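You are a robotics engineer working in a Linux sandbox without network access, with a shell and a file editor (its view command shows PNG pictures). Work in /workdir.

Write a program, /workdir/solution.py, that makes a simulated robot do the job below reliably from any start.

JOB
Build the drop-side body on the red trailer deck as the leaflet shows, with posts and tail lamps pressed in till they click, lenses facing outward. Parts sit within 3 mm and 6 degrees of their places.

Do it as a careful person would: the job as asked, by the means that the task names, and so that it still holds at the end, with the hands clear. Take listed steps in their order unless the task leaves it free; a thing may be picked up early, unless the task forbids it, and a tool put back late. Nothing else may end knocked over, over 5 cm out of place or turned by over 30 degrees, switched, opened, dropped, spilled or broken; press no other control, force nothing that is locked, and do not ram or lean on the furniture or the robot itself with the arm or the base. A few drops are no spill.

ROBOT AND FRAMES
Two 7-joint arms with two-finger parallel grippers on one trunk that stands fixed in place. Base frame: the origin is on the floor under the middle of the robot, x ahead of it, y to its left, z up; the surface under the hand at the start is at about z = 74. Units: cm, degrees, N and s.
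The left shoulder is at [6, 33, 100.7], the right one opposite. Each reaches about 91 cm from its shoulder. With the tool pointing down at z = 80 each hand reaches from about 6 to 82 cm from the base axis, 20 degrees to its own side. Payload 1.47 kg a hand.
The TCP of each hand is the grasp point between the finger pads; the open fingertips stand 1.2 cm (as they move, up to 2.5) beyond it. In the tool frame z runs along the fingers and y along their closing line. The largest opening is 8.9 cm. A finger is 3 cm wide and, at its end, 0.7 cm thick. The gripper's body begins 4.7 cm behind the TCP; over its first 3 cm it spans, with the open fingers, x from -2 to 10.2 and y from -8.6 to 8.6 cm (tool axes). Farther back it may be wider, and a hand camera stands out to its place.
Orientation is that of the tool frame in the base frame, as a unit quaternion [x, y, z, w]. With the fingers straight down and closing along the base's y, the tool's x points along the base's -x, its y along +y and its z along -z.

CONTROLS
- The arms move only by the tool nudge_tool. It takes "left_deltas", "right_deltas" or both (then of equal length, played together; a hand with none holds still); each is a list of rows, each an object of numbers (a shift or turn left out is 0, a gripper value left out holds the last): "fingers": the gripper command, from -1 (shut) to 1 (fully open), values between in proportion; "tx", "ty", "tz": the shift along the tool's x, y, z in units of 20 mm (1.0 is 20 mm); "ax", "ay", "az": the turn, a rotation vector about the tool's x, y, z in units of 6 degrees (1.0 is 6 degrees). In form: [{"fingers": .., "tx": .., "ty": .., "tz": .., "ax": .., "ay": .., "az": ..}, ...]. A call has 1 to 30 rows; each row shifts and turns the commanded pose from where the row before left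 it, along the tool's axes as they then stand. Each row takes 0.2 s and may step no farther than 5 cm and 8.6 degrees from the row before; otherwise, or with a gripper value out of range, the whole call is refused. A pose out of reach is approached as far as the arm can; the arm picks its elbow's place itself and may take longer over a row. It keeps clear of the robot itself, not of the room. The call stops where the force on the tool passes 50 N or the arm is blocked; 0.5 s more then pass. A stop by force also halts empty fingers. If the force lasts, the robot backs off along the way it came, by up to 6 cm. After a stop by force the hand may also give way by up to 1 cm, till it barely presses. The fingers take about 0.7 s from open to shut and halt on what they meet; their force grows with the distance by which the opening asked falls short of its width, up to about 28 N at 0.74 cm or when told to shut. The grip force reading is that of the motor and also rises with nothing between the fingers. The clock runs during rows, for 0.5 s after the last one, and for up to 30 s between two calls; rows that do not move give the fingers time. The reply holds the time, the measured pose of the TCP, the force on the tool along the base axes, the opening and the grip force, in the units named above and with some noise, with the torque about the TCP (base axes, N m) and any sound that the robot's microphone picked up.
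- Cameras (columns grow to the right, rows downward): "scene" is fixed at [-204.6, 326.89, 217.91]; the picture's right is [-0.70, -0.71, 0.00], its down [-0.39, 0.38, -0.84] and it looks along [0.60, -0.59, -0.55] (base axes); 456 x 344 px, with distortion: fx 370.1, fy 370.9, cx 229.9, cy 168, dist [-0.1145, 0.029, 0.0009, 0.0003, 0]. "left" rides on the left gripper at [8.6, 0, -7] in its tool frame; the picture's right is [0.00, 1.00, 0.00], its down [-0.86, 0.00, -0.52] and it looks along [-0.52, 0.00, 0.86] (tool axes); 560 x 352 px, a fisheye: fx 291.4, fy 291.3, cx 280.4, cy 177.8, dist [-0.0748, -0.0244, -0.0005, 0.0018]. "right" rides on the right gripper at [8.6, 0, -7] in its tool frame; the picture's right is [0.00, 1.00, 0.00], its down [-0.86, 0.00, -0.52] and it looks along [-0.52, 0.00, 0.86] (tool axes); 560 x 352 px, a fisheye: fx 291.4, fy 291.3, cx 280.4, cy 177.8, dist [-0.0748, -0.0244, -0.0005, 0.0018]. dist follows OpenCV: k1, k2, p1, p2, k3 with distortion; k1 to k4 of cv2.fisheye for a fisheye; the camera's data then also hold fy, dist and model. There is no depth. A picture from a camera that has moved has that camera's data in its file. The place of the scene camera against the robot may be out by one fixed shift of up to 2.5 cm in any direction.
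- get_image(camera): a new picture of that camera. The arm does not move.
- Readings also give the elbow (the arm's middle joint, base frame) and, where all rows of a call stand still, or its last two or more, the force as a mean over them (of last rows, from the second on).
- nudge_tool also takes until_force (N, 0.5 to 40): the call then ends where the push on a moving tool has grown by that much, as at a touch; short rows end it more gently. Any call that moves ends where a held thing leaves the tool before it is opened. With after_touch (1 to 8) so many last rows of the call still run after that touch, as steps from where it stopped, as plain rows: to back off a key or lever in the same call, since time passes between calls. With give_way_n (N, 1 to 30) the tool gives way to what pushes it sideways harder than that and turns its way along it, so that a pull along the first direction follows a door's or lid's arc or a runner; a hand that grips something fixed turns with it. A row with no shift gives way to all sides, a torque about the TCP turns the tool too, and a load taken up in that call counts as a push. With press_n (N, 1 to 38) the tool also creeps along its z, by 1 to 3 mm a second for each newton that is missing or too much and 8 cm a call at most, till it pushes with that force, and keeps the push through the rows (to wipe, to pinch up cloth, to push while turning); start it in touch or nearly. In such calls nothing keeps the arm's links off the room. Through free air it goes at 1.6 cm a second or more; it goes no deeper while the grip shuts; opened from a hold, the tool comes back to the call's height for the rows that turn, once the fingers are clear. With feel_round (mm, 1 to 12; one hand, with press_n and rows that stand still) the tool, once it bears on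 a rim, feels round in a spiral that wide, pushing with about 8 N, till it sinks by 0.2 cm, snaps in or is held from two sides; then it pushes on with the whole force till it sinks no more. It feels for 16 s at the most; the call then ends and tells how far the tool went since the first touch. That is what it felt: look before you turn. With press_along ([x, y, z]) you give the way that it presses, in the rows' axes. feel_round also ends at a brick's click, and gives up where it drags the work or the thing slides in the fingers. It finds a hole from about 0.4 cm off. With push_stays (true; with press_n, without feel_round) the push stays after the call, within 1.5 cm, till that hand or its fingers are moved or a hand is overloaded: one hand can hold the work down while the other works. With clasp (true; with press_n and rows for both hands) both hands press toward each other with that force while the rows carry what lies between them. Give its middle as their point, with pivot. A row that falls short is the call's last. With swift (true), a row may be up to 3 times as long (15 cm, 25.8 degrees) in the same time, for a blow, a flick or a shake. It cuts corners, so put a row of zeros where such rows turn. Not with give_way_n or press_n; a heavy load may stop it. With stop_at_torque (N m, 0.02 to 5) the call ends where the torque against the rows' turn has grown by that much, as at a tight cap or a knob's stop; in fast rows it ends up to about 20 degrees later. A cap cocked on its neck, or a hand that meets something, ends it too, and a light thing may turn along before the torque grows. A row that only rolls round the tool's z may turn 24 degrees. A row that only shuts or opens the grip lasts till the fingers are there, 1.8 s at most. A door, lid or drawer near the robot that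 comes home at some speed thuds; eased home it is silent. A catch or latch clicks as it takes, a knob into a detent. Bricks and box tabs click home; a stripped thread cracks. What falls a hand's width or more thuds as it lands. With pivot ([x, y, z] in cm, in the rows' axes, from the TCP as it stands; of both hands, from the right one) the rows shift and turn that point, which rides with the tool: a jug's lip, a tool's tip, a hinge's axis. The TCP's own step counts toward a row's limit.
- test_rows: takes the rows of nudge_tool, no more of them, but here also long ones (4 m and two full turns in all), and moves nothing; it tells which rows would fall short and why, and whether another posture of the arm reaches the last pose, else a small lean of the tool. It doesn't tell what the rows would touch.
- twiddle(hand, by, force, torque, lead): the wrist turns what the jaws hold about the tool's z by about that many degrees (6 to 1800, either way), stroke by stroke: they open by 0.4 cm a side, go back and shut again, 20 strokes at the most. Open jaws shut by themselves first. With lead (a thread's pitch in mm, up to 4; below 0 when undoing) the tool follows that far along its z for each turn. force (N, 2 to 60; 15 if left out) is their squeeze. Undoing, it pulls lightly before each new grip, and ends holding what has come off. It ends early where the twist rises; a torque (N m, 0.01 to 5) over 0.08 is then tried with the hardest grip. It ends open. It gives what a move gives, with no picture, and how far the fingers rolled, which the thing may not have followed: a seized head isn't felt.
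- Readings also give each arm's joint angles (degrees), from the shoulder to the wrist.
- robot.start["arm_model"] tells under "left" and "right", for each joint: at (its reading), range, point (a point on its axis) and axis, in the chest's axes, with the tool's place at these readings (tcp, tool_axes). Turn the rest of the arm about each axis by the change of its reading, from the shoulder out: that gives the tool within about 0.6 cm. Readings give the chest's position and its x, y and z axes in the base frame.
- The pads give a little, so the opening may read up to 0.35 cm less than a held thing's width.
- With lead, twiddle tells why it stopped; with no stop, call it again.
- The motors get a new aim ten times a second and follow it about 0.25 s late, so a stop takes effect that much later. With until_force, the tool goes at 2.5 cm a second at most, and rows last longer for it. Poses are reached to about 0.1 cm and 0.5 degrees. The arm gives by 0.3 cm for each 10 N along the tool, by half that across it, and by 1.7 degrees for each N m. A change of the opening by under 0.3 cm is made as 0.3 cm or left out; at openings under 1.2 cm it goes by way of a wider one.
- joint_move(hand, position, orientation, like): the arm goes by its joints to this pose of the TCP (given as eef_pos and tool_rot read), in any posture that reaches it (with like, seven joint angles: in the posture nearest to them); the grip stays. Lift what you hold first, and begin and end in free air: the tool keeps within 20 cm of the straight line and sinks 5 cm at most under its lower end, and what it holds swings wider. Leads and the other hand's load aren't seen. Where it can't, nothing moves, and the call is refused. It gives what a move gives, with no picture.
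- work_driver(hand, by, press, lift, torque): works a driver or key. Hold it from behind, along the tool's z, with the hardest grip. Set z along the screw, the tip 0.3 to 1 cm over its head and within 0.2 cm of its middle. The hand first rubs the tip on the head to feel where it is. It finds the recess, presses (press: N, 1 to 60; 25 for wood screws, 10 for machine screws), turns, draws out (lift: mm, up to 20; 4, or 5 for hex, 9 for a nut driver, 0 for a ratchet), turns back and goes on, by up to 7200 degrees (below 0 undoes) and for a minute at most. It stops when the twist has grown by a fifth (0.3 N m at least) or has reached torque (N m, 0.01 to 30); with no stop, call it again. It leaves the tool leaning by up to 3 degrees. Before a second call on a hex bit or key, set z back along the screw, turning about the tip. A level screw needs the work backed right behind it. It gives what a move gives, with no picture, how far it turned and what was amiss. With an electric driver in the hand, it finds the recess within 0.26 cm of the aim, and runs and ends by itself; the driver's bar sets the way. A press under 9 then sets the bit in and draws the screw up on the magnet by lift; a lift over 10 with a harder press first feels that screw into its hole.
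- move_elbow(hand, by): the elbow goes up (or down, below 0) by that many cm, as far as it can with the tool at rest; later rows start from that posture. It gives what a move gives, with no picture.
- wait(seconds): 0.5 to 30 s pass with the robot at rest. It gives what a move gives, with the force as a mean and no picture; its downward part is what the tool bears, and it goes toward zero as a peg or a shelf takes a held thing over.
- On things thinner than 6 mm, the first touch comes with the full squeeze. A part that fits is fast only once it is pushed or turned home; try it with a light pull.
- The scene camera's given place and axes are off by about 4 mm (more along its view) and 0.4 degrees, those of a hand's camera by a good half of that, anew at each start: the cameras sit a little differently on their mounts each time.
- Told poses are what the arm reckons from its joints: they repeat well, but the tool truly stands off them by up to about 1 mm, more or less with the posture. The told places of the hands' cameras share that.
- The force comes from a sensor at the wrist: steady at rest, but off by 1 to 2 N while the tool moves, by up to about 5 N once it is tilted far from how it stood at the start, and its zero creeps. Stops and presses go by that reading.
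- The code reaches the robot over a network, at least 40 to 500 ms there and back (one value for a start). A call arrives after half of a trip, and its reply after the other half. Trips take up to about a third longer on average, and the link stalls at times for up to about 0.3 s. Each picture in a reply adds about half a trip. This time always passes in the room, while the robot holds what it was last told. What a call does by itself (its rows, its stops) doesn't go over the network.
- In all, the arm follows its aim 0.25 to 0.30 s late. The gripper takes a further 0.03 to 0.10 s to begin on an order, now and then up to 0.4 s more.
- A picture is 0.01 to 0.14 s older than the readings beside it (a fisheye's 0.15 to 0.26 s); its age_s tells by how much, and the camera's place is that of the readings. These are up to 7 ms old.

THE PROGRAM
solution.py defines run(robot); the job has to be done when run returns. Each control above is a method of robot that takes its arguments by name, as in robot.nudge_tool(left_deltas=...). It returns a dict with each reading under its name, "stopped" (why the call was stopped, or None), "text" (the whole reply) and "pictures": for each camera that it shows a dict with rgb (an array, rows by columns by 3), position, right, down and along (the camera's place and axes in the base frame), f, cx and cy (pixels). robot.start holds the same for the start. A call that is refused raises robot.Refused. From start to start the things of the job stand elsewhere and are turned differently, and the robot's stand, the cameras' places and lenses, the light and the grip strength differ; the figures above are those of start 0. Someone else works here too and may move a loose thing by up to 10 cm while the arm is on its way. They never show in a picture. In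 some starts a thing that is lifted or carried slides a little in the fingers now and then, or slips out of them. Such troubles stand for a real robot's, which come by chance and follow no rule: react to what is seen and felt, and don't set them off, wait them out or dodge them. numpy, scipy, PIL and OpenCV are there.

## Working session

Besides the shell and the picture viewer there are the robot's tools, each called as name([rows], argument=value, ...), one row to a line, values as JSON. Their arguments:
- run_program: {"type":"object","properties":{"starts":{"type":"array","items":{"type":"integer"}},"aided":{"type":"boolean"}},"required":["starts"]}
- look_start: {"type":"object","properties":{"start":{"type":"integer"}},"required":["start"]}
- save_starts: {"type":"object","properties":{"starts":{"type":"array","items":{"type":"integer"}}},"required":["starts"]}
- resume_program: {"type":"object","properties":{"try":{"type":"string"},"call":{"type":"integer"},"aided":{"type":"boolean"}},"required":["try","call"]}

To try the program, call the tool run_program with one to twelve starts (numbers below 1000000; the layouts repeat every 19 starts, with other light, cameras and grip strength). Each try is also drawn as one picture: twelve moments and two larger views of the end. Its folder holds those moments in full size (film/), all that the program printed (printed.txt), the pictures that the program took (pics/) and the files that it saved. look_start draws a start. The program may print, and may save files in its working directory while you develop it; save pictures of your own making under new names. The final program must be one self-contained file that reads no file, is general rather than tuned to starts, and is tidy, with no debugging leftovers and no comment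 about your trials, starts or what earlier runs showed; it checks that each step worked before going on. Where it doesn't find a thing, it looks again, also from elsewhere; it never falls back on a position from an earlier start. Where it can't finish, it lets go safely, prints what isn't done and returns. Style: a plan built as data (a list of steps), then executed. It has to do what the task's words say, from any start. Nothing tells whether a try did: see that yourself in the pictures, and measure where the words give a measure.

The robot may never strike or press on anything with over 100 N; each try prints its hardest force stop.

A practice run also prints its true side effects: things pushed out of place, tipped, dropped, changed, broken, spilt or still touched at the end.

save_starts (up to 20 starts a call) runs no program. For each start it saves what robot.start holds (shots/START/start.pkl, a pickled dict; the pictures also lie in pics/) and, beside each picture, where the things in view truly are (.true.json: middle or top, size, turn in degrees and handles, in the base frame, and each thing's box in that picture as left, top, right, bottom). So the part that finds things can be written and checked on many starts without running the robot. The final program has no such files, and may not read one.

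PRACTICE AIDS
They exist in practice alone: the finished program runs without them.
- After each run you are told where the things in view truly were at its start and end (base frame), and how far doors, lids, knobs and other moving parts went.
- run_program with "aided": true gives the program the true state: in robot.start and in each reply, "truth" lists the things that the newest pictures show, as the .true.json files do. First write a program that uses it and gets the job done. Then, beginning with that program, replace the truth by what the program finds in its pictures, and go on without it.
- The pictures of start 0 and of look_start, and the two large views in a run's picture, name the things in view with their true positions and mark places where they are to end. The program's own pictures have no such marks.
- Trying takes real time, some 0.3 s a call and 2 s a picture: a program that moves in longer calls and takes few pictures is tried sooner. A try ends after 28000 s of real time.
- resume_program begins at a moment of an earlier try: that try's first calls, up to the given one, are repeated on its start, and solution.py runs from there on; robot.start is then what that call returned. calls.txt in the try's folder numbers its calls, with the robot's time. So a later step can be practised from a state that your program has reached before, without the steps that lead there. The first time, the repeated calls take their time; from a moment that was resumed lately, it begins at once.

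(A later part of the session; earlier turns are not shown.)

```bash
cd /workdir; cat src/50_bench.py src/60_routes.py src/62_travel.py
```

```text
# ---------------------------------------------------------------- what is where

@dataclass(eq=False)
class Thing:
    """A thing on the bench.  It rides with its parent, if it has one: a holder, the deck or an arm."""
    kind: Kind
    local: np.ndarray
    parent: object = None
    seat: np.ndarray = None  # where it has been fitted
    socket: tuple = None     # the holder and the pose in it that it last left or was about to take
    lost: bool = False
    clarity: float = 0.5     # the share of its edges that a view has to show to confirm it

    @property
    def T(self):
        return self.local if self.parent is None else self.parent.T @ self.local

    @property
    def centre(self):
        return carry(self.T, self.kind.shape.centre)

    def put(self, T, parent):
        self.local, self.parent, self.lost = (T if parent is None else inverse(parent.T) @ T), parent, False

    def lose(self):
        """Notes that the thing is no longer where it was."""
        self.put(self.T, None)
        self.seat, self.lost = None, True


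class Bench:
    """All that is known of the table and the things on it.  Until seen, its right end and its back count as taken."""

    def __init__(self, arms):
        self.arms, self.things, self.deck = arms, [], None
        wall = min([-53] + [arm.body.at(arm.T).points[:, 1].min() - 2 for arm in arms])
        self.clutter = [block(ANY, (-30, 120), (-90, wall), (70, 200)), block(ANY, (86, 120), (-70, 130), (70, 102))]

    @property
    def comb(self):
        return next(thing for thing in self.things if thing.kind is COMB)

    def add(self, kind, T):
        thing = Thing(kind, T)
        self.things += [thing] + [Thing(part, local, thing) for part, local in kind.load]
        return thing

    def family(self, thing):
        return [thing] + [other for other in self.things if other.parent is thing]

    def shape_of(self, thing):
        """The shape of a thing together with all that it bears."""
        return Shape.group([(member.kind.shape, inverse(thing.T) @ member.T) for member in self.family(thing)])

    def others(self, without):
        return [thing for thing in self.things if thing not in without and not thing.lost]

    def solids(self, without=()):
        return Solids.join([TABLE] + [thing.kind.shape.solids.at(thing.T) for thing in self.others(without)])

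    def scenery(self, without=()):
        """All that the cameras may see: the known things, the clutter and what lies in front of the table."""
        return Solids.join([self.solids(without), Solids.of(self.clutter + [FOREGROUND])])

    def room(self, without=()):
        """All that a hand has to keep clear of, apart from the other hand."""
        fixed = Solids.join([TABLE, Solids.of(self.clutter)])
        tops = fixed.frames[:, :3, 3] + fixed.halves * UP
        return Body.join([Body(fixed, tops)] + [thing.kind.shape.body.at(thing.T) for thing in self.others(without)])

    def top(self):
        """The height of the highest thing of the kit that stands on the table."""
        standing = [thing for thing in self.others([arm.load for arm in self.arms]) if thing.kind is not LEAFLET]
        return max([TABLE_Z + 10] + [carry(thing.T, thing.kind.shape.body.points)[:, 2].max() for thing in standing])

    def floors(self, point):
        """The heights of the flat tops around a point, on which a part that falls there can come to lie."""
        boards = [thing.kind.shape.solids.subset([0]).at(thing.T) for thing in self.others(()) if not thing.kind.entry]
        return [TABLE_Z] + [board.frames[0, 2, 3] + board.halves[0, 2] for board in boards if board.frames[0, 2, 2] > 0.99
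                            and board.gaps(np.array([[point[0], point[1], TABLE_Z]]))[0, 0] < 12]


# ---------------------------------------------------------------- the way of a part to its seat

PASS_COST, REST_COST, DRAG_COST = 20.0, 25.0, 5.0
HARD, DEAREST = 25.0, 200.0
MIDDLE = np.array([46.0, 0.0])


@dataclass(eq=False)
class Move:
    """One act of one arm: "take", "offer", "rest", "drag", "sweep" or "seat", with the part at the given pose."""
    act: str
    arm: Arm
    grip: Grip
    place: np.ndarray
    seat: np.ndarray = None


def hover(tool):
    """The pose from which a hand looks before it goes in."""
    return shift(-2, 0, 3) @ tool @ shift(z=-5)


def threshold(tool):
    """The pose from which a hand goes straight in."""
    return tool @ shift(z=-3)


def strains(arm, tools, lift=3.0):
    """How hard it is for the arm to come to each of these poses and to rise from it."""
    tools = np.array(tools).reshape(-1, 4, 4)
    costs, downward = np.full(len(tools), np.inf), tools[:, 2, 2] < 0.1
    tools = tools[downward]
    stages = np.stack([tools, hover(tools), shift(z=lift) @ tools])
    camera_low = np.maximum(0, -tools[:, 2, 0])
    costs[downward] = arm.kinematics.solve(stages)[1].reshape(3, -1).max(axis=0) + 6 * camera_low
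    return costs


def has_room(grip, place, room):
    """Whether a hand can come to this grip on a part at this place."""
    tool = place @ grip.tool
    hand = hand_body(grip.opening)
    return not any(body.touches(room) for body in (grip.body.at(place), hand.at(threshold(tool)), hand.at(hover(tool))))


class Router:
    """Searches for the cheapest moves that bring a part to one of the seats.

    A part goes there in one hand if it can; else it is passed to the other hand or laid down and taken anew.
    """

    def __init__(self, bench, part, seats, shunned=()):
        self.bench, self.part, self.seats, self.shunned = bench, part, seats, shunned
        self.grips, self.room = part.kind.grips, bench.room(without=[part])
        self.verdicts = {}

    def route(self):
        """The cost and the moves; no moves if there is no way."""
        queue, order, reached = [], itertools.count(), set()

        def extend(route, cost, options):
            for extra, moves in options:
                if cost + extra < DEAREST:
                    heapq.heappush(queue, (cost + extra, next(order), route, moves))

        arm = self.part.parent
        if isinstance(arm, Arm):
            extend([], 0.0, self.onward(arm, arm.grip, 15 * len(self.shunned)))
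        else:
            extend([], 0.0, self.takes(self.part.T, self.shunned))
        while queue:
            cost, _, route, moves = heapq.heappop(queue)
            first, last = moves[0], moves[-1]
            state = (last.arm, last.grip.hold) if last.act == "take" else id(last.place)
            if state in reached or not self.is_free(last):
                continue
            if first.place is None:
                extend(route, cost, self.meetings(*moves))
            elif last.act == "seat":
                return cost, route + moves
            else:
                reached.add(state)
                extend(route + moves, cost, self.onward(last.arm, last.grip) if last.act == "take" else self.takes(last.place))
        return np.inf, []

    def is_free(self, move):
        if move not in self.verdicts:
            self.verdicts[move] = has_room(move.grip, move.place, self.room)
        return self.verdicts[move]

    def takes(self, place, shunned=()):
        return [(strain + grip.cost + 15 * shunned.count(grip), [Move("take", arm, grip, place)]) for arm in self.bench.arms
                for grip, strain in zip(self.grips, strains(arm, [place @ grip.tool for grip in self.grips]))]

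    @cached_property
    def seatings(self):
        """For each arm and hold: the ways to seat the part, with their costs."""
        seatings = defaultdict(list)
        for arm, seat in itertools.product(self.bench.arms, self.seats):
            place = self.bench.deck.T @ seat
            tools = place @ np.array([grip.tool for grip in self.grips])
            lean = np.degrees(np.arccos(np.clip(-tools[:, 2, 2], -1, 1)))
            for grip, cost in zip(self.grips, strains(arm, tools, self.part.kind.entry + 2) + (lean / 12) ** 2):
                if cost < DEAREST:
                    seatings[arm, grip.hold].append((cost, Move("seat", arm, grip, place, seat)))
        return seatings

    def best_seating(self, arm, grip):
        """The cheapest way to seat the part from this grip: a list of one or none."""
        options = sorted(self.seatings[arm, grip.hold], key=lambda option: option[0])
        return list(itertools.islice((option for option in options if self.is_free(option[1])), 1))

    def onward(self, arm, grip, doubt=0.0):
        """What can follow once this arm holds the part by this grip.  Doubt makes passing it on dearer."""
        options = [(cost, [move]) for cost, move in self.best_seating(arm, grip)]
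        options += [(PASS_COST + doubt + cost + other.cost, [Move("offer", arm, grip, None), Move("take", arm.partner, other, None), move])
                    for other in self.grips if np.linalg.norm((grip.tool - other.tool)[:3] @ (0, 0, -WRIST, 1)) > 22
                    for cost, move in self.best_seating(arm.partner, other)]
        rests = [Move("rest", arm, twin, place) for twin in self.grips if twin.hold == grip.hold for place in self.rest_places]
        return options + [(REST_COST + strain, [move])
                          for move, strain in zip(rests, strains(arm, [move.place @ move.grip.tool for move in rests]))]

    def meetings(self, offer, take, seating):
        """These moves at the best place where both hands can hold the part, with the cost: a list of one or none."""
        if not (has_room_beside(offer.grip, take.grip) and has_room_beside(take.grip, offer.grip)):
            return []
        left, right = (carry(move.grip.tool, (0, 0, -WRIST)) for move in sorted((offer, take), key=lambda move: move.arm.hand))
        middle, across = (offer.grip.tool[:3, 3] + take.grip.tool[:3, 3]) / 2, unit(left - right)
        ahead = unit(np.cross(across, (left + right) / 2 - middle + offer.grip.tool[:3, 0]))
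        upright = inverse(pose(middle, np.c_[ahead, across, np.cross(ahead, across)]))
        places = np.array([shift(x, 0, z) @ turn(y=-roll) @ upright
                           for x in (42, 50, 58) for z in (86, 92, 98, 104) for roll in (0, 25, 50)])
        costs = sum(strains(move.arm, places @ move.grip.tool) for move in (offer, take)) / 2 + 0.2 * (places[:, 2, 3] - 86)
        both = Body.join([self.part.kind.shape.body] + [offer.grip.body, take.grip.body])
        for i in np.argsort(costs):
            if costs[i] < DEAREST and not both.at(places[i]).touches(self.room, 3.0):
                return [(costs[i], [replace(offer, place=places[i]), replace(take, place=places[i]), seating])]
        return []

    @cached_property
    def rest_places(self):
        """Poses in which the part could be laid down on free spots of the table or of the deck's planks."""
        kind, deck = self.part.kind, self.bench.deck.T
        spots = [np.array([x, y, TABLE_Z]) for x in range(36, 67, 5) for y in range(-30, 31, 5)]
        spots += [carry(deck, (x, 0, 0)) for x in (-8, 0, 8)]
        ring = np.array([(r * np.cos(a), r * np.sin(a), z) for r in np.arange(0, kind.shape.radius + 3.5, 1.0)
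                         for a in spaced(np.pi, 0.25) for z in (0.5, 3.0)])
        free = (spot for spot in sorted(spots, key=lambda spot: np.linalg.norm(spot[:2] - MIDDLE))
                if not self.room.solids.meet(spot + ring, 0.3))
        return [shift(*spot[:2]) @ turn(z=yaw) @ rest for spot in itertools.islice(free, 2)
                for rest, period in kind.lying(spot[2] + 0.04) for yaw in range(0, period, 30)]


def has_room_beside(grip, other):
    """Whether a hand can come to one grip of a part while the other hand has the other grip."""
    hand = hand_body(grip.opening)
    return not any(body.touches(other.body) for body in (grip.body, hand.at(threshold(grip.tool)), hand.at(grip.tool @ shift(z=-7))))


def drag_corner(by):
    """A holder is pulled aside first and then nearer, and pushed back the other way round."""
    return by * ((1, 0, 0) if by[0] > 0 else (0, 1, 0))


def drags(bench, holder, shifts):
    """For each of these shifts by which a hand can drag the holder: the move."""
    around, nearby = bench.room(without=bench.family(holder)), bench.room(without=[holder])
    body, grips = bench.shape_of(holder).body, holder.kind.grips
    takes = [(strain + grip.cost, Move("drag", arm, grip, holder.T)) for arm in bench.arms
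             for grip, strain in zip(grips, strains(arm, [holder.T @ grip.tool for grip in grips])) if strain < DEAREST]
    takes = [move for _, move in sorted(takes, key=lambda option: option[0]) if has_room(move.grip, move.place, nearby)]
    for by in shifts:
        corner = drag_corner(by)
        way = (by, (by + corner) / 2, corner, corner / 2)
        if not any(body.at(moved(holder.T, stage + 0.7 * UP)).touches(around, 0.4) for stage in way):
            ends = (replace(take, place=moved(take.place, by)) for take in takes)
            yield from itertools.islice((move for move in ends if has_room(move.grip, move.place, around)
                                         and strains(move.arm, move.place @ move.grip.tool)[0] < DEAREST), 1)


def open_ground(part, room):
    """The shifts that take a loose part away from what hems it in, best first."""
    points = carry(part.T, part.kind.shape.body.points) + 0.4 * UP
    solids = room.solids.subset(room.solids.gaps(part.centre[None])[:, 0] < part.kind.shape.radius + 16)
    tightest, worths = min(0.0, solids.gaps(points).min()) - 0.1, []
    for length, bearing in itertools.product((3, 5, 8), range(0, 360, 15)):
        by = carry(turn(z=bearing), (length, 0, 0))
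        if not any(solids.meet(points + share * by, tightest) for share in (0.15, 0.3, 0.5, 0.75, 1)):
            centre = part.centre + by + 0.4 * UP
            floor = centre[2] - solids.cast(centre, -UP[None])[0][0]
            higher = solids.subset(solids.bounds()[1][:, 2] > floor + 0.5)
            clearance = higher.gaps(points + by + (floor - points[:, 2].min()) * UP).min(initial=6.0)
            remote = max(0.0, np.linalg.norm(centre[:2] - MIDDLE) - 15)
            worths.append((clearance - 0.2 * length - 0.2 * remote, by))
    return [by for _, by in sorted(worths, key=lambda option: -option[0])]


def plan_sweep(bench, part):
    """A move that pulls a part for which there is no grip into the open, with the shut fingers pressed on it."""
    shape, room = part.kind.shape, bench.room(without=[part])
    tops = carry(part.T, shape.face_points)[shape.face_normals @ part.T[2, :3] > 0.4]
    tops = tops[np.argsort(-tops[:, 2])]
    tops = tops[np.unique(np.rint((tops - part.centre)[:, :2] / (0.6 + shape.radius / 5)), axis=0, return_index=True)[1]]
    tips = [tip for top in tops for yaw in range(0, 180, 30) for tip in
            pinches(inverse(part.T) @ pose(top) @ turn(z=yaw), 0.0, -0.2, (0, -25, 25, -45, 45),
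                    cost=3 * np.linalg.norm((top - part.centre)[:2]), play=0.0)]
    options = [(strain + tip.cost, Move("sweep", arm, tip, part.T)) for arm in bench.arms
               for tip, strain in zip(tips, strains(arm, [part.T @ tip.tool for tip in tips])) if strain < DEAREST]
    moves = (move for _, move in sorted(options, key=lambda option: option[0]) if has_room(move.grip, move.place, room))
    for by, move in itertools.product(open_ground(part, room)[:12], itertools.islice(moves, 12)):
        end = moved(part.T, by)
        if (all(has_room(move.grip, between(part.T, end, share), room) for share in (0.5, 1))
                and strains(move.arm, end @ move.grip.tool)[0] < DEAREST):
            return [replace(move, place=end)]
    return []


def plan_moves(bench, part, seats, shunned=()):
    """The next moves for a part: its route to a seat or, where that is hard, a drag of the comb that eases it."""
    cost, moves = Router(bench, part, seats, shunned).route()
    comb = bench.comb
    if cost > HARD if part.parent is comb else not moves and not isinstance(part.parent, Arm):
        shifts = sorted((np.array([x, y, 0.0]) for x in range(0, -13, -2) for y in range(-12, 13, 2)), key=np.linalg.norm)
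        home = comb.T
        for drag in drags(bench, comb, shifts[1:]):
            toll = DRAG_COST + 4 * distance(home, drag.place)
            if cost - toll < (HARD / 3 if part.parent is comb else DEAREST):
                break
            comb.put(drag.place, None)
            eased = Router(bench, part, seats, shunned).route()[0] + toll
            comb.put(home, None)
            cost, moves = min((cost, moves), (eased, [drag]), key=lambda option: option[0])
    return moves


# ---------------------------------------------------------------- getting about

TRUNK = Shape.of([block(ANY, (-20, 14), 24, (60, 150))], 4.0).body


def straight(A, B):
    count = 1 + int(max(distance(A, B) / 2.5, angle_between(A, B) / 12))
    return [between(A, B, (i + 1) / count) for i in range(count)]


class Pilot:
    """Takes a hand from place to place without touching anything."""

    def __init__(self, bench):
        self.bench = bench

    def room_for(self, arm):
        return Body.join([self.bench.room(without=[arm.load]), hand_body(round(arm.partner.opening, 1)).at(arm.partner.T), TRUNK])

    @staticmethod
    def aloft(arm, T, height, pull):
        """The pose T, raised till all that the hand bears is at this height, and drawn in to within easy reach."""
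        T = moved(T, UP * max(0.0, height - arm.body.at(T).points[:, 2].min()))
        inward = np.array([44 - T[0, 3], 22 * arm.side - T[1, 3], 0])
        poses = [moved(T, unit(inward) * min(by, np.linalg.norm(inward))) for by in pull + np.arange(0, 40, 2)]
        joints, strain = arm.kinematics.solve(poses)
        best = int(np.argmin(np.maximum(strain, 15)))
        return poses[best], joints[best], np.isfinite(strain[best])

    def ways(self, arm, target):
        """Pairs of poses over the hand and over its target, between which the arm can swing clear of everything."""
        room, body = self.room_for(arm), arm.body
        for pull, rise in sorted(itertools.product((0, 8, 16, 28), (3, 8, 15)), key=sum):
            (first, here, _), (last, there, reached) = (self.aloft(arm, T, self.bench.top() + rise, pull) for T in (arm.aim, target))
            if abs(here - arm.joints).max() > 60:
                here = arm.joints
            swing = arm.kinematics.forward(np.linspace(here, there, 3 + int(abs(there - here).max() / 8)))[0]
            if reached and not (any(body.at(T).touches(room, 1.5) for T in swing[1:])
                                or any(body.at(T).touches(room) for T in straight(arm.aim, first) + straight(target, last))):
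                yield first, last

    def travel(self, arm, target):
        """Brings the hand to the target, which lies in free air."""
        near = distance(arm.aim, target) < 12 and angle_between(arm.aim, target) < 20
        if not near or any(arm.body.at(T).touches(self.room_for(arm)) for T in straight(arm.aim, target)):
            for first, last in self.ways(arm, target):
                if distance(arm.aim, first) > 0.5:
                    arm.slide(first, pace=2.5)
                if arm.swing(last):
                    break
            else:
                raise Trouble("there is no clear way for the %s hand" % arm.hand)
        for _ in range(2):
            before = arm.aim
            there = distance(before, target) < 0.05 and angle_between(before, target) < 0.3
            if not there and not arm.slide(target, until_force=7):
                arm.slide(before, pace=2.0)
                raise Trouble("the %s hand met something on its way" % arm.hand)

    def park(self, arm):
        spot = shift(27, 40 * arm.side, 108) @ turn(z=180) @ DOWN
        if distance(arm.T, spot) > 1:
            self.travel(arm, spot)
```

```bash
cd /workdir; cat src/65_scout.py src/40_arms.py
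```

```text
# ---------------------------------------------------------------- looking

FROM_ABOVE = ((0, 31), (90, 25), (-90, 25), (-150, 10))  # bearings from the shoulder's side, and leans
RESTING = (0.5, 0.5, 0.03, 0.05, 0.05, 3.0)
ASLANT = ((0, 5), (80, 10))
SURE, LIKELY, FAINT = 0.3, 0.19, 0.04  # merits of a sighting


def gaze(arm, point, span, bearing, lean):
    """The tool's pose from which its camera looks at the point from so far away."""
    tool = turn(z=bearing) @ turn(y=lean) @ DOWN
    camera = tool @ arm.mount
    return moved(tool, np.asarray(point) - span * camera[:3, 2] - camera[:3, 3])


def level(T, rests):
    """The pose nearest to T in which the thing lies exactly as in one of these rests."""
    rest = min((rest for rest, _ in rests), key=lambda rest: np.linalg.norm(rest[2] - T[2]))
    return pose((T[0, 3], T[1, 3], rest[2, 3]), (turn(z=heading(T @ inverse(rest))) @ rest)[:3, :3])


def square(centre, half):
    return centre[:2] + [(-half, -half), (half, half)]


class Scout:
    """Keeps the bench true to what the cameras show."""

    def __init__(self, bench, pilot):
        self.bench, self.pilot = bench, pilot

    def glance(self, arm, tool):
        """A view from this pose, in which the hand's load counts as part of the fingers."""
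        if arm.partner.load is None:
            self.pilot.park(arm.partner)
        if arm.load is None and arm.opening < WIDE_OPEN - 0.5:
            self.pilot.travel(arm, tool)
            arm.set_fingers(WIDE_OPEN)
        self.pilot.travel(arm, tool)
        view = arm.look()
        if arm.load is not None:
            view.fingers = Solids.join([view.fingers, arm.load.kind.shape.solids.at(arm.load.T)])
        return view

    def look_around(self, arm, point, span, angles=FROM_ABOVE):
        """Views of a point from several sides, each from as near as the hand can get."""
        inward = (arm.kinematics.shoulder - point) * (1, 1, 0)
        body, views = Body.join([arm.body, hand_body(WIDE_OPEN)]), []
        for bearing, lean in angles:
            bearing += np.degrees(np.arctan2(inward[1], inward[0]))
            tools = [gaze(arm, point + pull * unit(inward) + (0, aside, 0), span + back, bearing, lean) for pull, aside, back in
                     sorted(itertools.product(range(0, 31, 3), (0, 6, 12), (0, 5, 10, 16)), key=sum)]
            room = self.bench.room(without=[arm.load])
            free = (tool for tool, strain in zip(tools, arm.kinematics.solve(tools)[1])
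                    if strain < 15 and not body.at(tool).touches(room, 4.0))
            with suppress(Trouble):
                views += [self.glance(arm, tool) for tool in itertools.islice(free, 1)]
        return views

    def side_view(self, arm, part, leans=(31, 10)):
        """A view across a long part, which shows both of its ends."""
        inward = arm.kinematics.shoulder - part.centre
        bearing = (heading(part.T) - np.degrees(np.arctan2(inward[1], inward[0]))) % 180 - 90
        for lean in leans:
            for view in self.look_around(arm, part.centre, 25, [(bearing, lean)]):
                return view
        raise Trouble("there is no view of the %s" % part.kind.name)

    def overview(self, span=44):
        """Views that cover the whole work area."""
        views = []
        for arm in self.bench.arms:
            for x, y, lean in ((66, 36, 22), (58, 8, 31)):
                with suppress(Trouble):
                    views.append(self.glance(arm, gaze(arm, (x, y * arm.side, TABLE_Z), span, 180, lean)))
        return views

    def locate(self, sightings, shape, views, area, sure, likely):
        """The best sighting's pose, or None.  Unless it is sure, it gets closer looks, which join the views."""
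        doubted = []
        for fit in sightings(views, area) if views else []:
            centre = carry(fit.T, shape.centre)
            if fit.merit > sure:
                return fit.T
            if fit.merit > FAINT and len(doubted) < 3 and all(np.linalg.norm(centre - place) > 5 for place in doubted):
                doubted.append(centre)
                views += self.look_around(self.scout_for(centre), centre, 23, ASLANT)
                closer = sightings(best_views(views, centre, 4), square(centre, 8 + 1.5 * shape.radius))
                fit = max([replace(fit, merit=0.8 * fit.merit)] + closer, key=lambda fit: fit.merit)
                if fit.merit > likely:
                    return fit.T
        return None

    def discover(self, kind, views):
        """Adds a thing of this kind to the bench; the list of views grows if it takes more looks."""
        def sightings(views, area):
            return search(ColourMap(views, self.bench.solids(), area), shape, rests, kind.colours)

        shape = Shape.group([(kind.shape, np.eye(4))] + [(part.shape, T) for part, T in kind.load])
        for rests, span in ((kind.lying(TABLE_Z)[:1], 38), (kind.lying(TABLE_Z), 50), (kind.lying(TABLE_Z), None)):
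            T = self.locate(sightings, shape, views, WORK_AREA, SURE, LIKELY)
            if T is not None:
                return self.bench.add(kind, level(T, rests))
            views += self.overview(span) if span else []
        raise Impasse("the %s is nowhere to be seen" % kind.name)

    def survey(self, views):
        """Finds the deck, calibrates the cameras on it, and then finds everything else."""
        bench = self.bench
        views += self.overview()
        deck = bench.deck = self.discover(DECK, views)
        close = [view for arm in bench.arms[::-1] for view in self.look_around(arm, deck.T[:3, 3], 29)]
        others = Solids.join([TABLE, DECK.shape.solids.subset(slice(3)).at(deck.T)])
        front = max((deck.T @ side for side in BOTH_SIDES),
                    key=lambda T: verify(LEDGES, T, (0.3, 0.3, 0.03, 0.1, 0.1, 0.5), views + close, others, (5, 3, 2)).support)
        T, mounts = calibrate(front, close)
        deck.put(T, None)
        for viewer in views + bench.arms:
            viewer.mount = mounts.get(viewer.hand, viewer.mount)
        views += close
        for kind in (COMB, POST_BLOCK, BOW_RACK, POLE_REST):
            self.discover(kind, views)
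        bench.add(LEAFLET, find_leaflet(views, bench.solids()).T)
        bench.clutter = find_clutter(views, bench.solids())
        for kind in (TOOLBOX, LAMP, LAMP, EXTINGUISHER, LAMP_BLOCK):
            self.discover(kind, views)
        bench.clutter = find_clutter(views, bench.solids())

    def scout_for(self, point):
        """The arm that is to look at a point: the one that is busy anyway, else the nearer one."""
        return min(self.bench.arms, key=lambda arm: (arm.load is None, np.linalg.norm(arm.kinematics.shoulder - point)))

    def find_again(self, thing):
        """Searches for a thing that has been moved or dropped: first nearby, then all over the table."""
        def sightings(views, area):
            return search(ColourMap(views, known, area), shape, rests, kind.colours, tumbled=kind.entry > 0)

        bench, kind, shape = self.bench, thing.kind, self.bench.shape_of(thing)
        known = bench.scenery(without=bench.family(thing) + [arm.load for arm in bench.arms])
        centre = np.r_[thing.centre[:2], TABLE_Z + 2]
        views = self.look_around(self.scout_for(centre), centre, 32, FROM_ABOVE[:3])
        if thing.socket:
            holder, local = thing.socket
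            fit = verify(shape, holder.T @ local, (0.3, 0.3, 0.3, 2, 2, 3), views, known, (5, 3, 2))
            if fit.merit > LIKELY and fit.good(0.6):
                return thing.put(fit.T, holder)
        rests = [rest for height in (bench.floors(centre) if kind.entry else [TABLE_Z]) for rest in kind.lying(height)]
        for area, span, likely in ((square(centre, 16 + shape.radius), 44, SURE), (WORK_AREA, 36, SURE), (WORK_AREA, None, LIKELY)):
            T = self.locate(sightings, shape, views, area, np.inf if kind.entry else SURE, likely)
            if T is not None:
                if distance(T, thing.T) < 0.5:
                    thing.clarity *= 0.7
                flat = level(T, rests)
                leans = kind.entry and (distance(flat, T) > 0.4 or angle_between(flat, T) > 3)
                return self.note_place(thing, T if leans else flat, views)
            views += self.overview(span) if span else []
        raise Impasse("the %s is nowhere to be seen" % kind.name)

    def note_place(self, thing, T, views):
        """Puts a thing where it was found.  A panel that stands is looked at from the side."""
        if thing.kind.marks:
            T = max((T, T @ UPSIDE_DOWN), key=lambda T: T[:3, 2] @ thing.T[:3, 2])
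        thing.put(T, None)
        views = best_views(views, thing.centre, 4)
        if thing.kind.marks and abs(T[2, 1]) < 0.7:
            with suppress(Trouble):
                views.append(self.side_view(self.scout_for(thing.centre), thing, (-15, 0)))
        self.turn_upright(thing, views)

    def turn_upright(self, thing, views):
        """A loose panel's outline does not tell its top from its foot; its markings do."""
        if thing.kind.marks and uprightness(thing.kind, thing.T, [self.sight(view, thing) for view in views]) < -0.02:
            thing.put(thing.T @ UPSIDE_DOWN, thing.parent)

    def sight(self, view, thing):
        """A view with all that it shows besides this thing and what that bears."""
        partner = next(arm for arm in self.bench.arms if arm.hand != view.hand)
        return view, Solids.join([self.bench.solids(without=self.bench.family(thing)), view.fingers, partner.solids])

    def refit(self, view, thing, freedom, pivot, reaches=(6, 3, 2), offset=np.eye(4)):
        """The fit, in one view, of a thing with all that it bears."""
        guess = thing.T @ pivot @ offset @ inverse(pivot)
        return fit_shape(self.bench.shape_of(thing), guess, freedom, [self.sight(view, thing)], reaches, pivot)

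    def is_there(self, view, part, fit, support):
        """Whether the view shows both the edges and the colours of a part where a fit has it."""
        return fit.good(support) and colour_agreement(part.kind.shape, fit.T, [self.sight(view, part)])[0] > 0.5

    def confirm(self, view, thing, point):
        """Corrects the pose of a thing on the table around a point of it.  If it is gone, calls the move off."""
        fit = self.refit(view, thing, RESTING, inverse(thing.T) @ pose(point), (12, 6, 3, 2))
        if thing.kind.entry:
            known = Solids.join([self.bench.solids(without=[thing]), view.fingers])
            rest = shift(*-thing.T[:2, 3]) @ thing.T
            rivals = search(ColourMap([view], known, square(point, 5)), thing.kind.shape, [(rest, 360)], thing.kind.colours, 4)
            fit = max([fit] + [rival for rival in rivals if rival.support > fit.support + 0.03 and rival.good()], key=lambda fit: fit.support)
        if not fit.good(thing.clarity):
            thing.lose()
            raise Trouble("the %s was not where it had been" % thing.kind.name)
        before, points = thing.T, thing.kind.shape.face_points
        thing.put(thing.kind.twin_near(fit.T, before), thing.parent)
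        self.turn_upright(thing, [view])
        if np.linalg.norm(carry(thing.T, points) - carry(before, points), axis=1).max() > 1.0:
            raise Trouble("the %s lies otherwise than it seemed" % thing.kind.name)

    def confirm_part(self, view, part):
        """The same for a part wherever it is: loose, in a holder, on the deck or in the other hand."""
        if part.parent is None:
            return self.confirm(view, part, part.centre)
        if isinstance(part.parent, Thing):
            self.confirm(view, part.parent, part.centre)
        elif not self.refit(view, part, (0.3, 0.15, 0.05, 0.5, 0.5, 2), pose(part.kind.shape.centre)).good(0.5):
            self.confirm_load(view, part.parent)
        freedom = (0.02 if part.kind is POLE else 0.3, 0.15, 0.05, 0.5, 0.5, 2)
        fit = self.refit(view, part, freedom, pose(part.kind.shape.centre))
        if fit.good(0.4):
            part.put(fit.T, part.parent)
        elif isinstance(part.parent, Thing):
            part.lose()
            raise Trouble("the %s was not in its place" % part.kind.name)

    def confirm_load(self, view, arm):
        """Corrects the pose of a part that has slid between the fingers, as it does by its weight."""
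        part, grip = arm.load, arm.grip
        slopes = {10 * round(np.degrees(np.arctan2(-T[2, 0], -T[2, 2])) / 10) for T in (arm.T, arm.took_at)}
        fits = [self.refit(view, part, (0.06, 0.02, 0.25, 0.2, 1.5, 0.2), grip.tool @ turn(y=slope), offset=shift(z=drop))
                for slope in slopes for drop in (0, 0.35, 0.7, 1.1)]
        if not any(fit.good(0.5) for fit in fits):
            wide = (self.refit(view, part, (0.4, 0.05, 0.4, 0.5, 4, 0.5), grip.tool, (9, 5, 3, 2), shift(x, 0, z) @ turn(y=angle))
                    for x, z in ((0, 0), (-0.8, 0.6), (0.8, 0.6)) for angle in range(-35, 36, 7))
            fits += [fit for fit in wide if self.is_there(view, part, fit, 0.55)]
        slips = [(fit, six_of(inverse(part.T @ grip.tool) @ fit.T @ grip.tool)) for fit in fits if fit.good(0.4)]
        if slips:
            _, slip = max(slips, key=lambda option: option[0].support - 0.3 * np.linalg.norm(option[1][:3]))
            share = 1.0 if np.linalg.norm(slip[:3]) > 0.25 or abs(slip[4]) > 2.5 else 0.3
            part.put(part.T @ grip.tool @ twist(share * slip) @ inverse(grip.tool), arm)

    def misfit(self, view, part):
        """How far a part is off the pose that it should have, in cm and degrees.  Corrects that pose."""
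        self.confirm(view, part.parent or part, part.centre)
        should, pivot = part.T, pose(part.kind.shape.centre)
        if part.kind is POLE:
            fit = self.refit(view, part, (0.8, 0.3, 0.1, 1.5, 1.5, 2), pivot, (10, 6, 3, 2))
        else:
            fit = self.refit(view, part, (0.1, 0.25, 0.2, 1.5, 1.5, 2), pivot)
        if not self.is_there(view, part, fit, 0.35):
            part.lose()
            raise Trouble("the %s is not in its place" % part.kind.name)
        part.put(fit.T, part.parent)
        off = (inverse(should @ pivot) @ fit.T @ pivot)[:3, 3]
        return np.linalg.norm(off * (1, 0.3, 0.3) if part.kind is POLE else off), angle_between(fit.T, should)


# ---------------------------------------------------------------- the arms

WRIST = 24.7  # how far the wrist's middle lies behind the TCP


class Trouble(Exception):
    """A move did not go as planned; planning anew may help."""


class Impasse(Exception):
    """The job cannot be finished."""


class Kinematics:
    """The joints of one arm.  Every method works on many postures at once."""

    def __init__(self, start, hand):
        model = start["arm_model"][hand]
        chest = pose(start["chest position"], np.array(start["chest axes"]).T)
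        self.rest, self.limits = np.array(model["at"]), np.array(model["range"])
        self.points, self.axes = carry(chest, model["point"]), unit(np.array(model["axis"]) @ chest[:3, :3].T)
        self.tool = chest @ pose(model["tcp"], Rotation.from_matrix(np.array(model["tool_axes"]).T).as_matrix())
        self.shoulder = self.points[0]

    def forward(self, joints):
        """The tool's poses, and the points and axes of the joints."""
        count = len(joints)
        R, t = np.tile(np.eye(3), (count, 1, 1)), np.zeros((count, 3))
        points, axes = np.empty((count, 7, 3)), np.empty((count, 7, 3))
        for i, angle in enumerate(np.radians(joints - self.rest).T):
            points[:, i], axes[:, i] = R @ self.points[i] + t, R @ self.axes[i]
            K = np.cross(np.eye(3), self.axes[i])
            R = R @ (np.eye(3) + np.sin(angle)[:, None, None] * K + (1 - np.cos(angle))[:, None, None] * (K @ K))
            t = points[:, i] - R @ self.points[i]
        tools = np.tile(np.eye(4), (count, 1, 1))
        tools[:, :3, :3], tools[:, :3, 3] = R @ self.tool[:3, :3], R @ self.tool[:3, 3] + t
        return tools, points, axes

    def slack(self, tools):
        """How much farther the arm could stretch at these poses."""
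        way = tools[..., :3, 2]
        wrist = tools[..., :3, 3] - WRIST * way - self.shoulder
        along = (wrist * way).sum(axis=-1)
        across = np.sqrt(np.maximum((wrist * wrist).sum(axis=-1) - along ** 2, 0))
        return 64.8 - np.hypot(along, across - 7.6)

    def solve(self, tools):
        """Elbow-up postures for these poses, and the strain of each: infinite where there is none."""
        tools = np.asarray(tools).reshape(-1, 4, 4)
        joints, strain = np.zeros((len(tools), 7)), np.full(len(tools), np.inf)
        slack = self.slack(tools)
        some = slack > 0.5
        goal, free = tools[some], [0, 1, 3, 4, 5, 6]
        wrist = goal[:, :3, 3] - WRIST * goal[:, :3, 2] - self.shoulder
        q = np.tile([0.0, 15, 0, 90, 0, 70, 0], (len(goal), 1))
        q[:, 0] = np.degrees(np.arctan2(wrist[:, 1], wrist[:, 0])) * self.axes[0, 2]
        now, _, axes = self.forward(q)
        between_x = np.swapaxes(now[:, :3, :3], 1, 2) @ goal[:, :3, :3]
        roll = np.arctan2(between_x[:, 1, 0] - between_x[:, 0, 1], between_x[:, 0, 0] + between_x[:, 1, 1])
        q[:, 6] = np.degrees(roll) * np.sign(self.axes[6] @ self.tool[:3, 2])
        busy = np.ones(len(goal), bool)
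        for _ in range(30):
            if not busy.any():
                break
            now, points, axes = self.forward(q[busy])
            twisted = Rotation.from_matrix(goal[busy, :3, :3] @ np.swapaxes(now[:, :3, :3], 1, 2)).as_rotvec()
            error = np.c_[goal[busy, :3, 3] - now[:, :3, 3], 30 * twisted]
            J = np.concatenate([np.cross(axes, now[:, None, :3, 3] - points), 30 * axes], axis=2)[:, free]
            step = np.degrees(np.linalg.solve(J @ np.swapaxes(J, 1, 2) + np.eye(6), J @ error[..., None])[..., 0])
            step *= np.minimum(1, 25 / (np.abs(step).max(axis=1, keepdims=True) + 1e-9))
            q[np.ix_(busy, free)] += step
            q[:, 3] = np.clip(q[:, 3], 24, 175)
            busy[busy] = np.linalg.norm(error, axis=1) > 0.05
        q[:, [0, 4, 6]] = (q[:, [0, 4, 6]] + 180) % 360 - 180
        margin = np.minimum(q - self.limits[:, 0], self.limits[:, 1] - q).min(axis=1)
        cost = (np.maximum(0, 3 - slack[some]) * 6 + np.maximum(0, 30 - margin) * 0.6
                + np.maximum(0, 35 - q[:, 5]) * 0.6 + np.maximum(0, 12 - q[:, 5]) * 3)
        joints[some], strain[some] = q, np.where(~busy & (margin > 8) & (q[:, 5] > 1), cost, np.inf)
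        return joints, strain


class Arm:
    """One arm: its latest readings, the pose that it was last told, its camera and what it holds."""

    def __init__(self, robot, hand):
        self.robot, self.hand = robot, hand
        self.kinematics = Kinematics(robot.start, hand)
        self.side = np.sign(self.kinematics.shoulder[1])
        self.partner = self.load = self.grip = None
        self.clicked = False
        self.read(robot.start)
        self.aim = self.took_at = self.T
        picture = robot.start["pictures"][hand]
        self.told_mount = self.mount = inverse(self.T) @ camera_pose(picture)
        self.balance = white_balance(picture["rgb"])

    def read(self, reply):
        rotation = Rotation.from_quat(reply[self.hand + "_tool_rot"]).as_matrix()
        self.T = pose(reply[self.hand + "_eef_pos"], rotation)
        self.joints = np.array(reply[self.hand + "_joint angles"], float)
        self.opening = float(reply[self.hand + "_width"])
        self.force = np.array(reply[self.hand + "_wrist_force"], float)

    def _call(self, control, **arguments):
        reply = control(**arguments)
        self.read(reply)
        self.partner.read(reply)
        self.stopped = reply.get("stopped")
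        self.clicked |= any(sound in str(reply.get("heard")) for sound in ("snap", "click"))
        for arm in (self, self.partner):
            if arm.load is not None and arm.opening < arm.grip.width and not arm.grip.closes_at(arm.opening):
                part, arm.load, arm.grip, self.aim = arm.load, None, None, self.T
                part.lose()
                raise Trouble("the %s slipped out of the fingers" % part.kind.name)

    @property
    def body(self):
        """The room that the hand and its load need, in the tool's frame."""
        hand = hand_body(round(self.opening, 1))
        return hand if self.load is None else Body.join([hand, self.load.kind.shape.body.at(self.load.local)])

    @property
    def solids(self):
        return Solids.of(finger_pieces(self.opening) + housing_pieces()).at(self.T)

    @property
    def downward(self):
        """The way down in the tool's axes."""
        return [float(x) for x in -self.T[2, :3]]

    def look(self):
        picture = self.robot.get_image(camera=self.hand)["pictures"][self.hand]
        self.T = camera_pose(picture) @ inverse(self.told_mount)
        return View(self.hand, picture, self.T, self.mount, self.balance, self.opening)

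    def _play(self, rows, **options):
        self._call(self.robot.nudge_tool, **{self.hand + "_deltas": rows}, **options)

    def slide(self, *targets, pace=4.0, still=0, **options):
        """Moves the tool in straight lines through the targets, at so many cm a row; False if it was stopped."""
        rows, passed = [], [self.aim]
        for target in targets:
            count = max(1, int(np.ceil(max(distance(self.aim, target) / pace, angle_between(self.aim, target) / 8))))
            way = [between(self.aim, target, i / count) for i in range(count + 1)]
            rows += [dict(zip(("tx", "ty", "tz", "ax", "ay", "az"),
                              map(float, six_of(inverse(a) @ b) / (2, 2, 2, 6, 6, 6)))) for a, b in zip(way, way[1:])]
            self.aim = target
            passed += way[1:]
        rows += [{"tz": 0.0} for _ in range(still)]
        for first in range(0, len(rows), 30):
            self._play(rows[first:first + 30], **options)
            if self.stopped and "row's line" in self.stopped and targets:
                line = [between(a, b, share) for a, b in zip(passed, passed[1:]) for share in np.linspace(0, 1, 21)]
                self.aim = min(line, key=lambda T: distance(T, self.T))
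            elif self.stopped or "press_n" in options:
                self.aim = self.T
            if self.stopped:
                return False
        if distance(self.aim, self.T) > 0.25 or angle_between(self.aim, self.T) > 1.0:
            self.aim = self.T
        return True

    def set_fingers(self, opening):
        self._play([{"fingers": float(np.clip(2 * opening / WIDE_OPEN - 1, -1, 1))}])
        if self.stopped:
            self.aim = self.T

    def swing(self, target):
        """Goes to a pose by the joints, into an elbow-up posture; False if it did not get there."""
        joints, strain = self.kinematics.solve(target)
        like = {"like": [float(q) for q in joints[0]]} if np.isfinite(strain[0]) else {}
        try:
            self._call(self.robot.joint_move, hand=self.hand, position=[float(x) for x in target[:3, 3]],
                       orientation=[float(x) for x in Rotation.from_matrix(target[:3, :3]).as_quat()], **like)
        except self.robot.Refused:
            return False
        arrived = not self.stopped and distance(self.T, target) < 1.0
        self.aim = target if arrived else self.T
        return arrived
```

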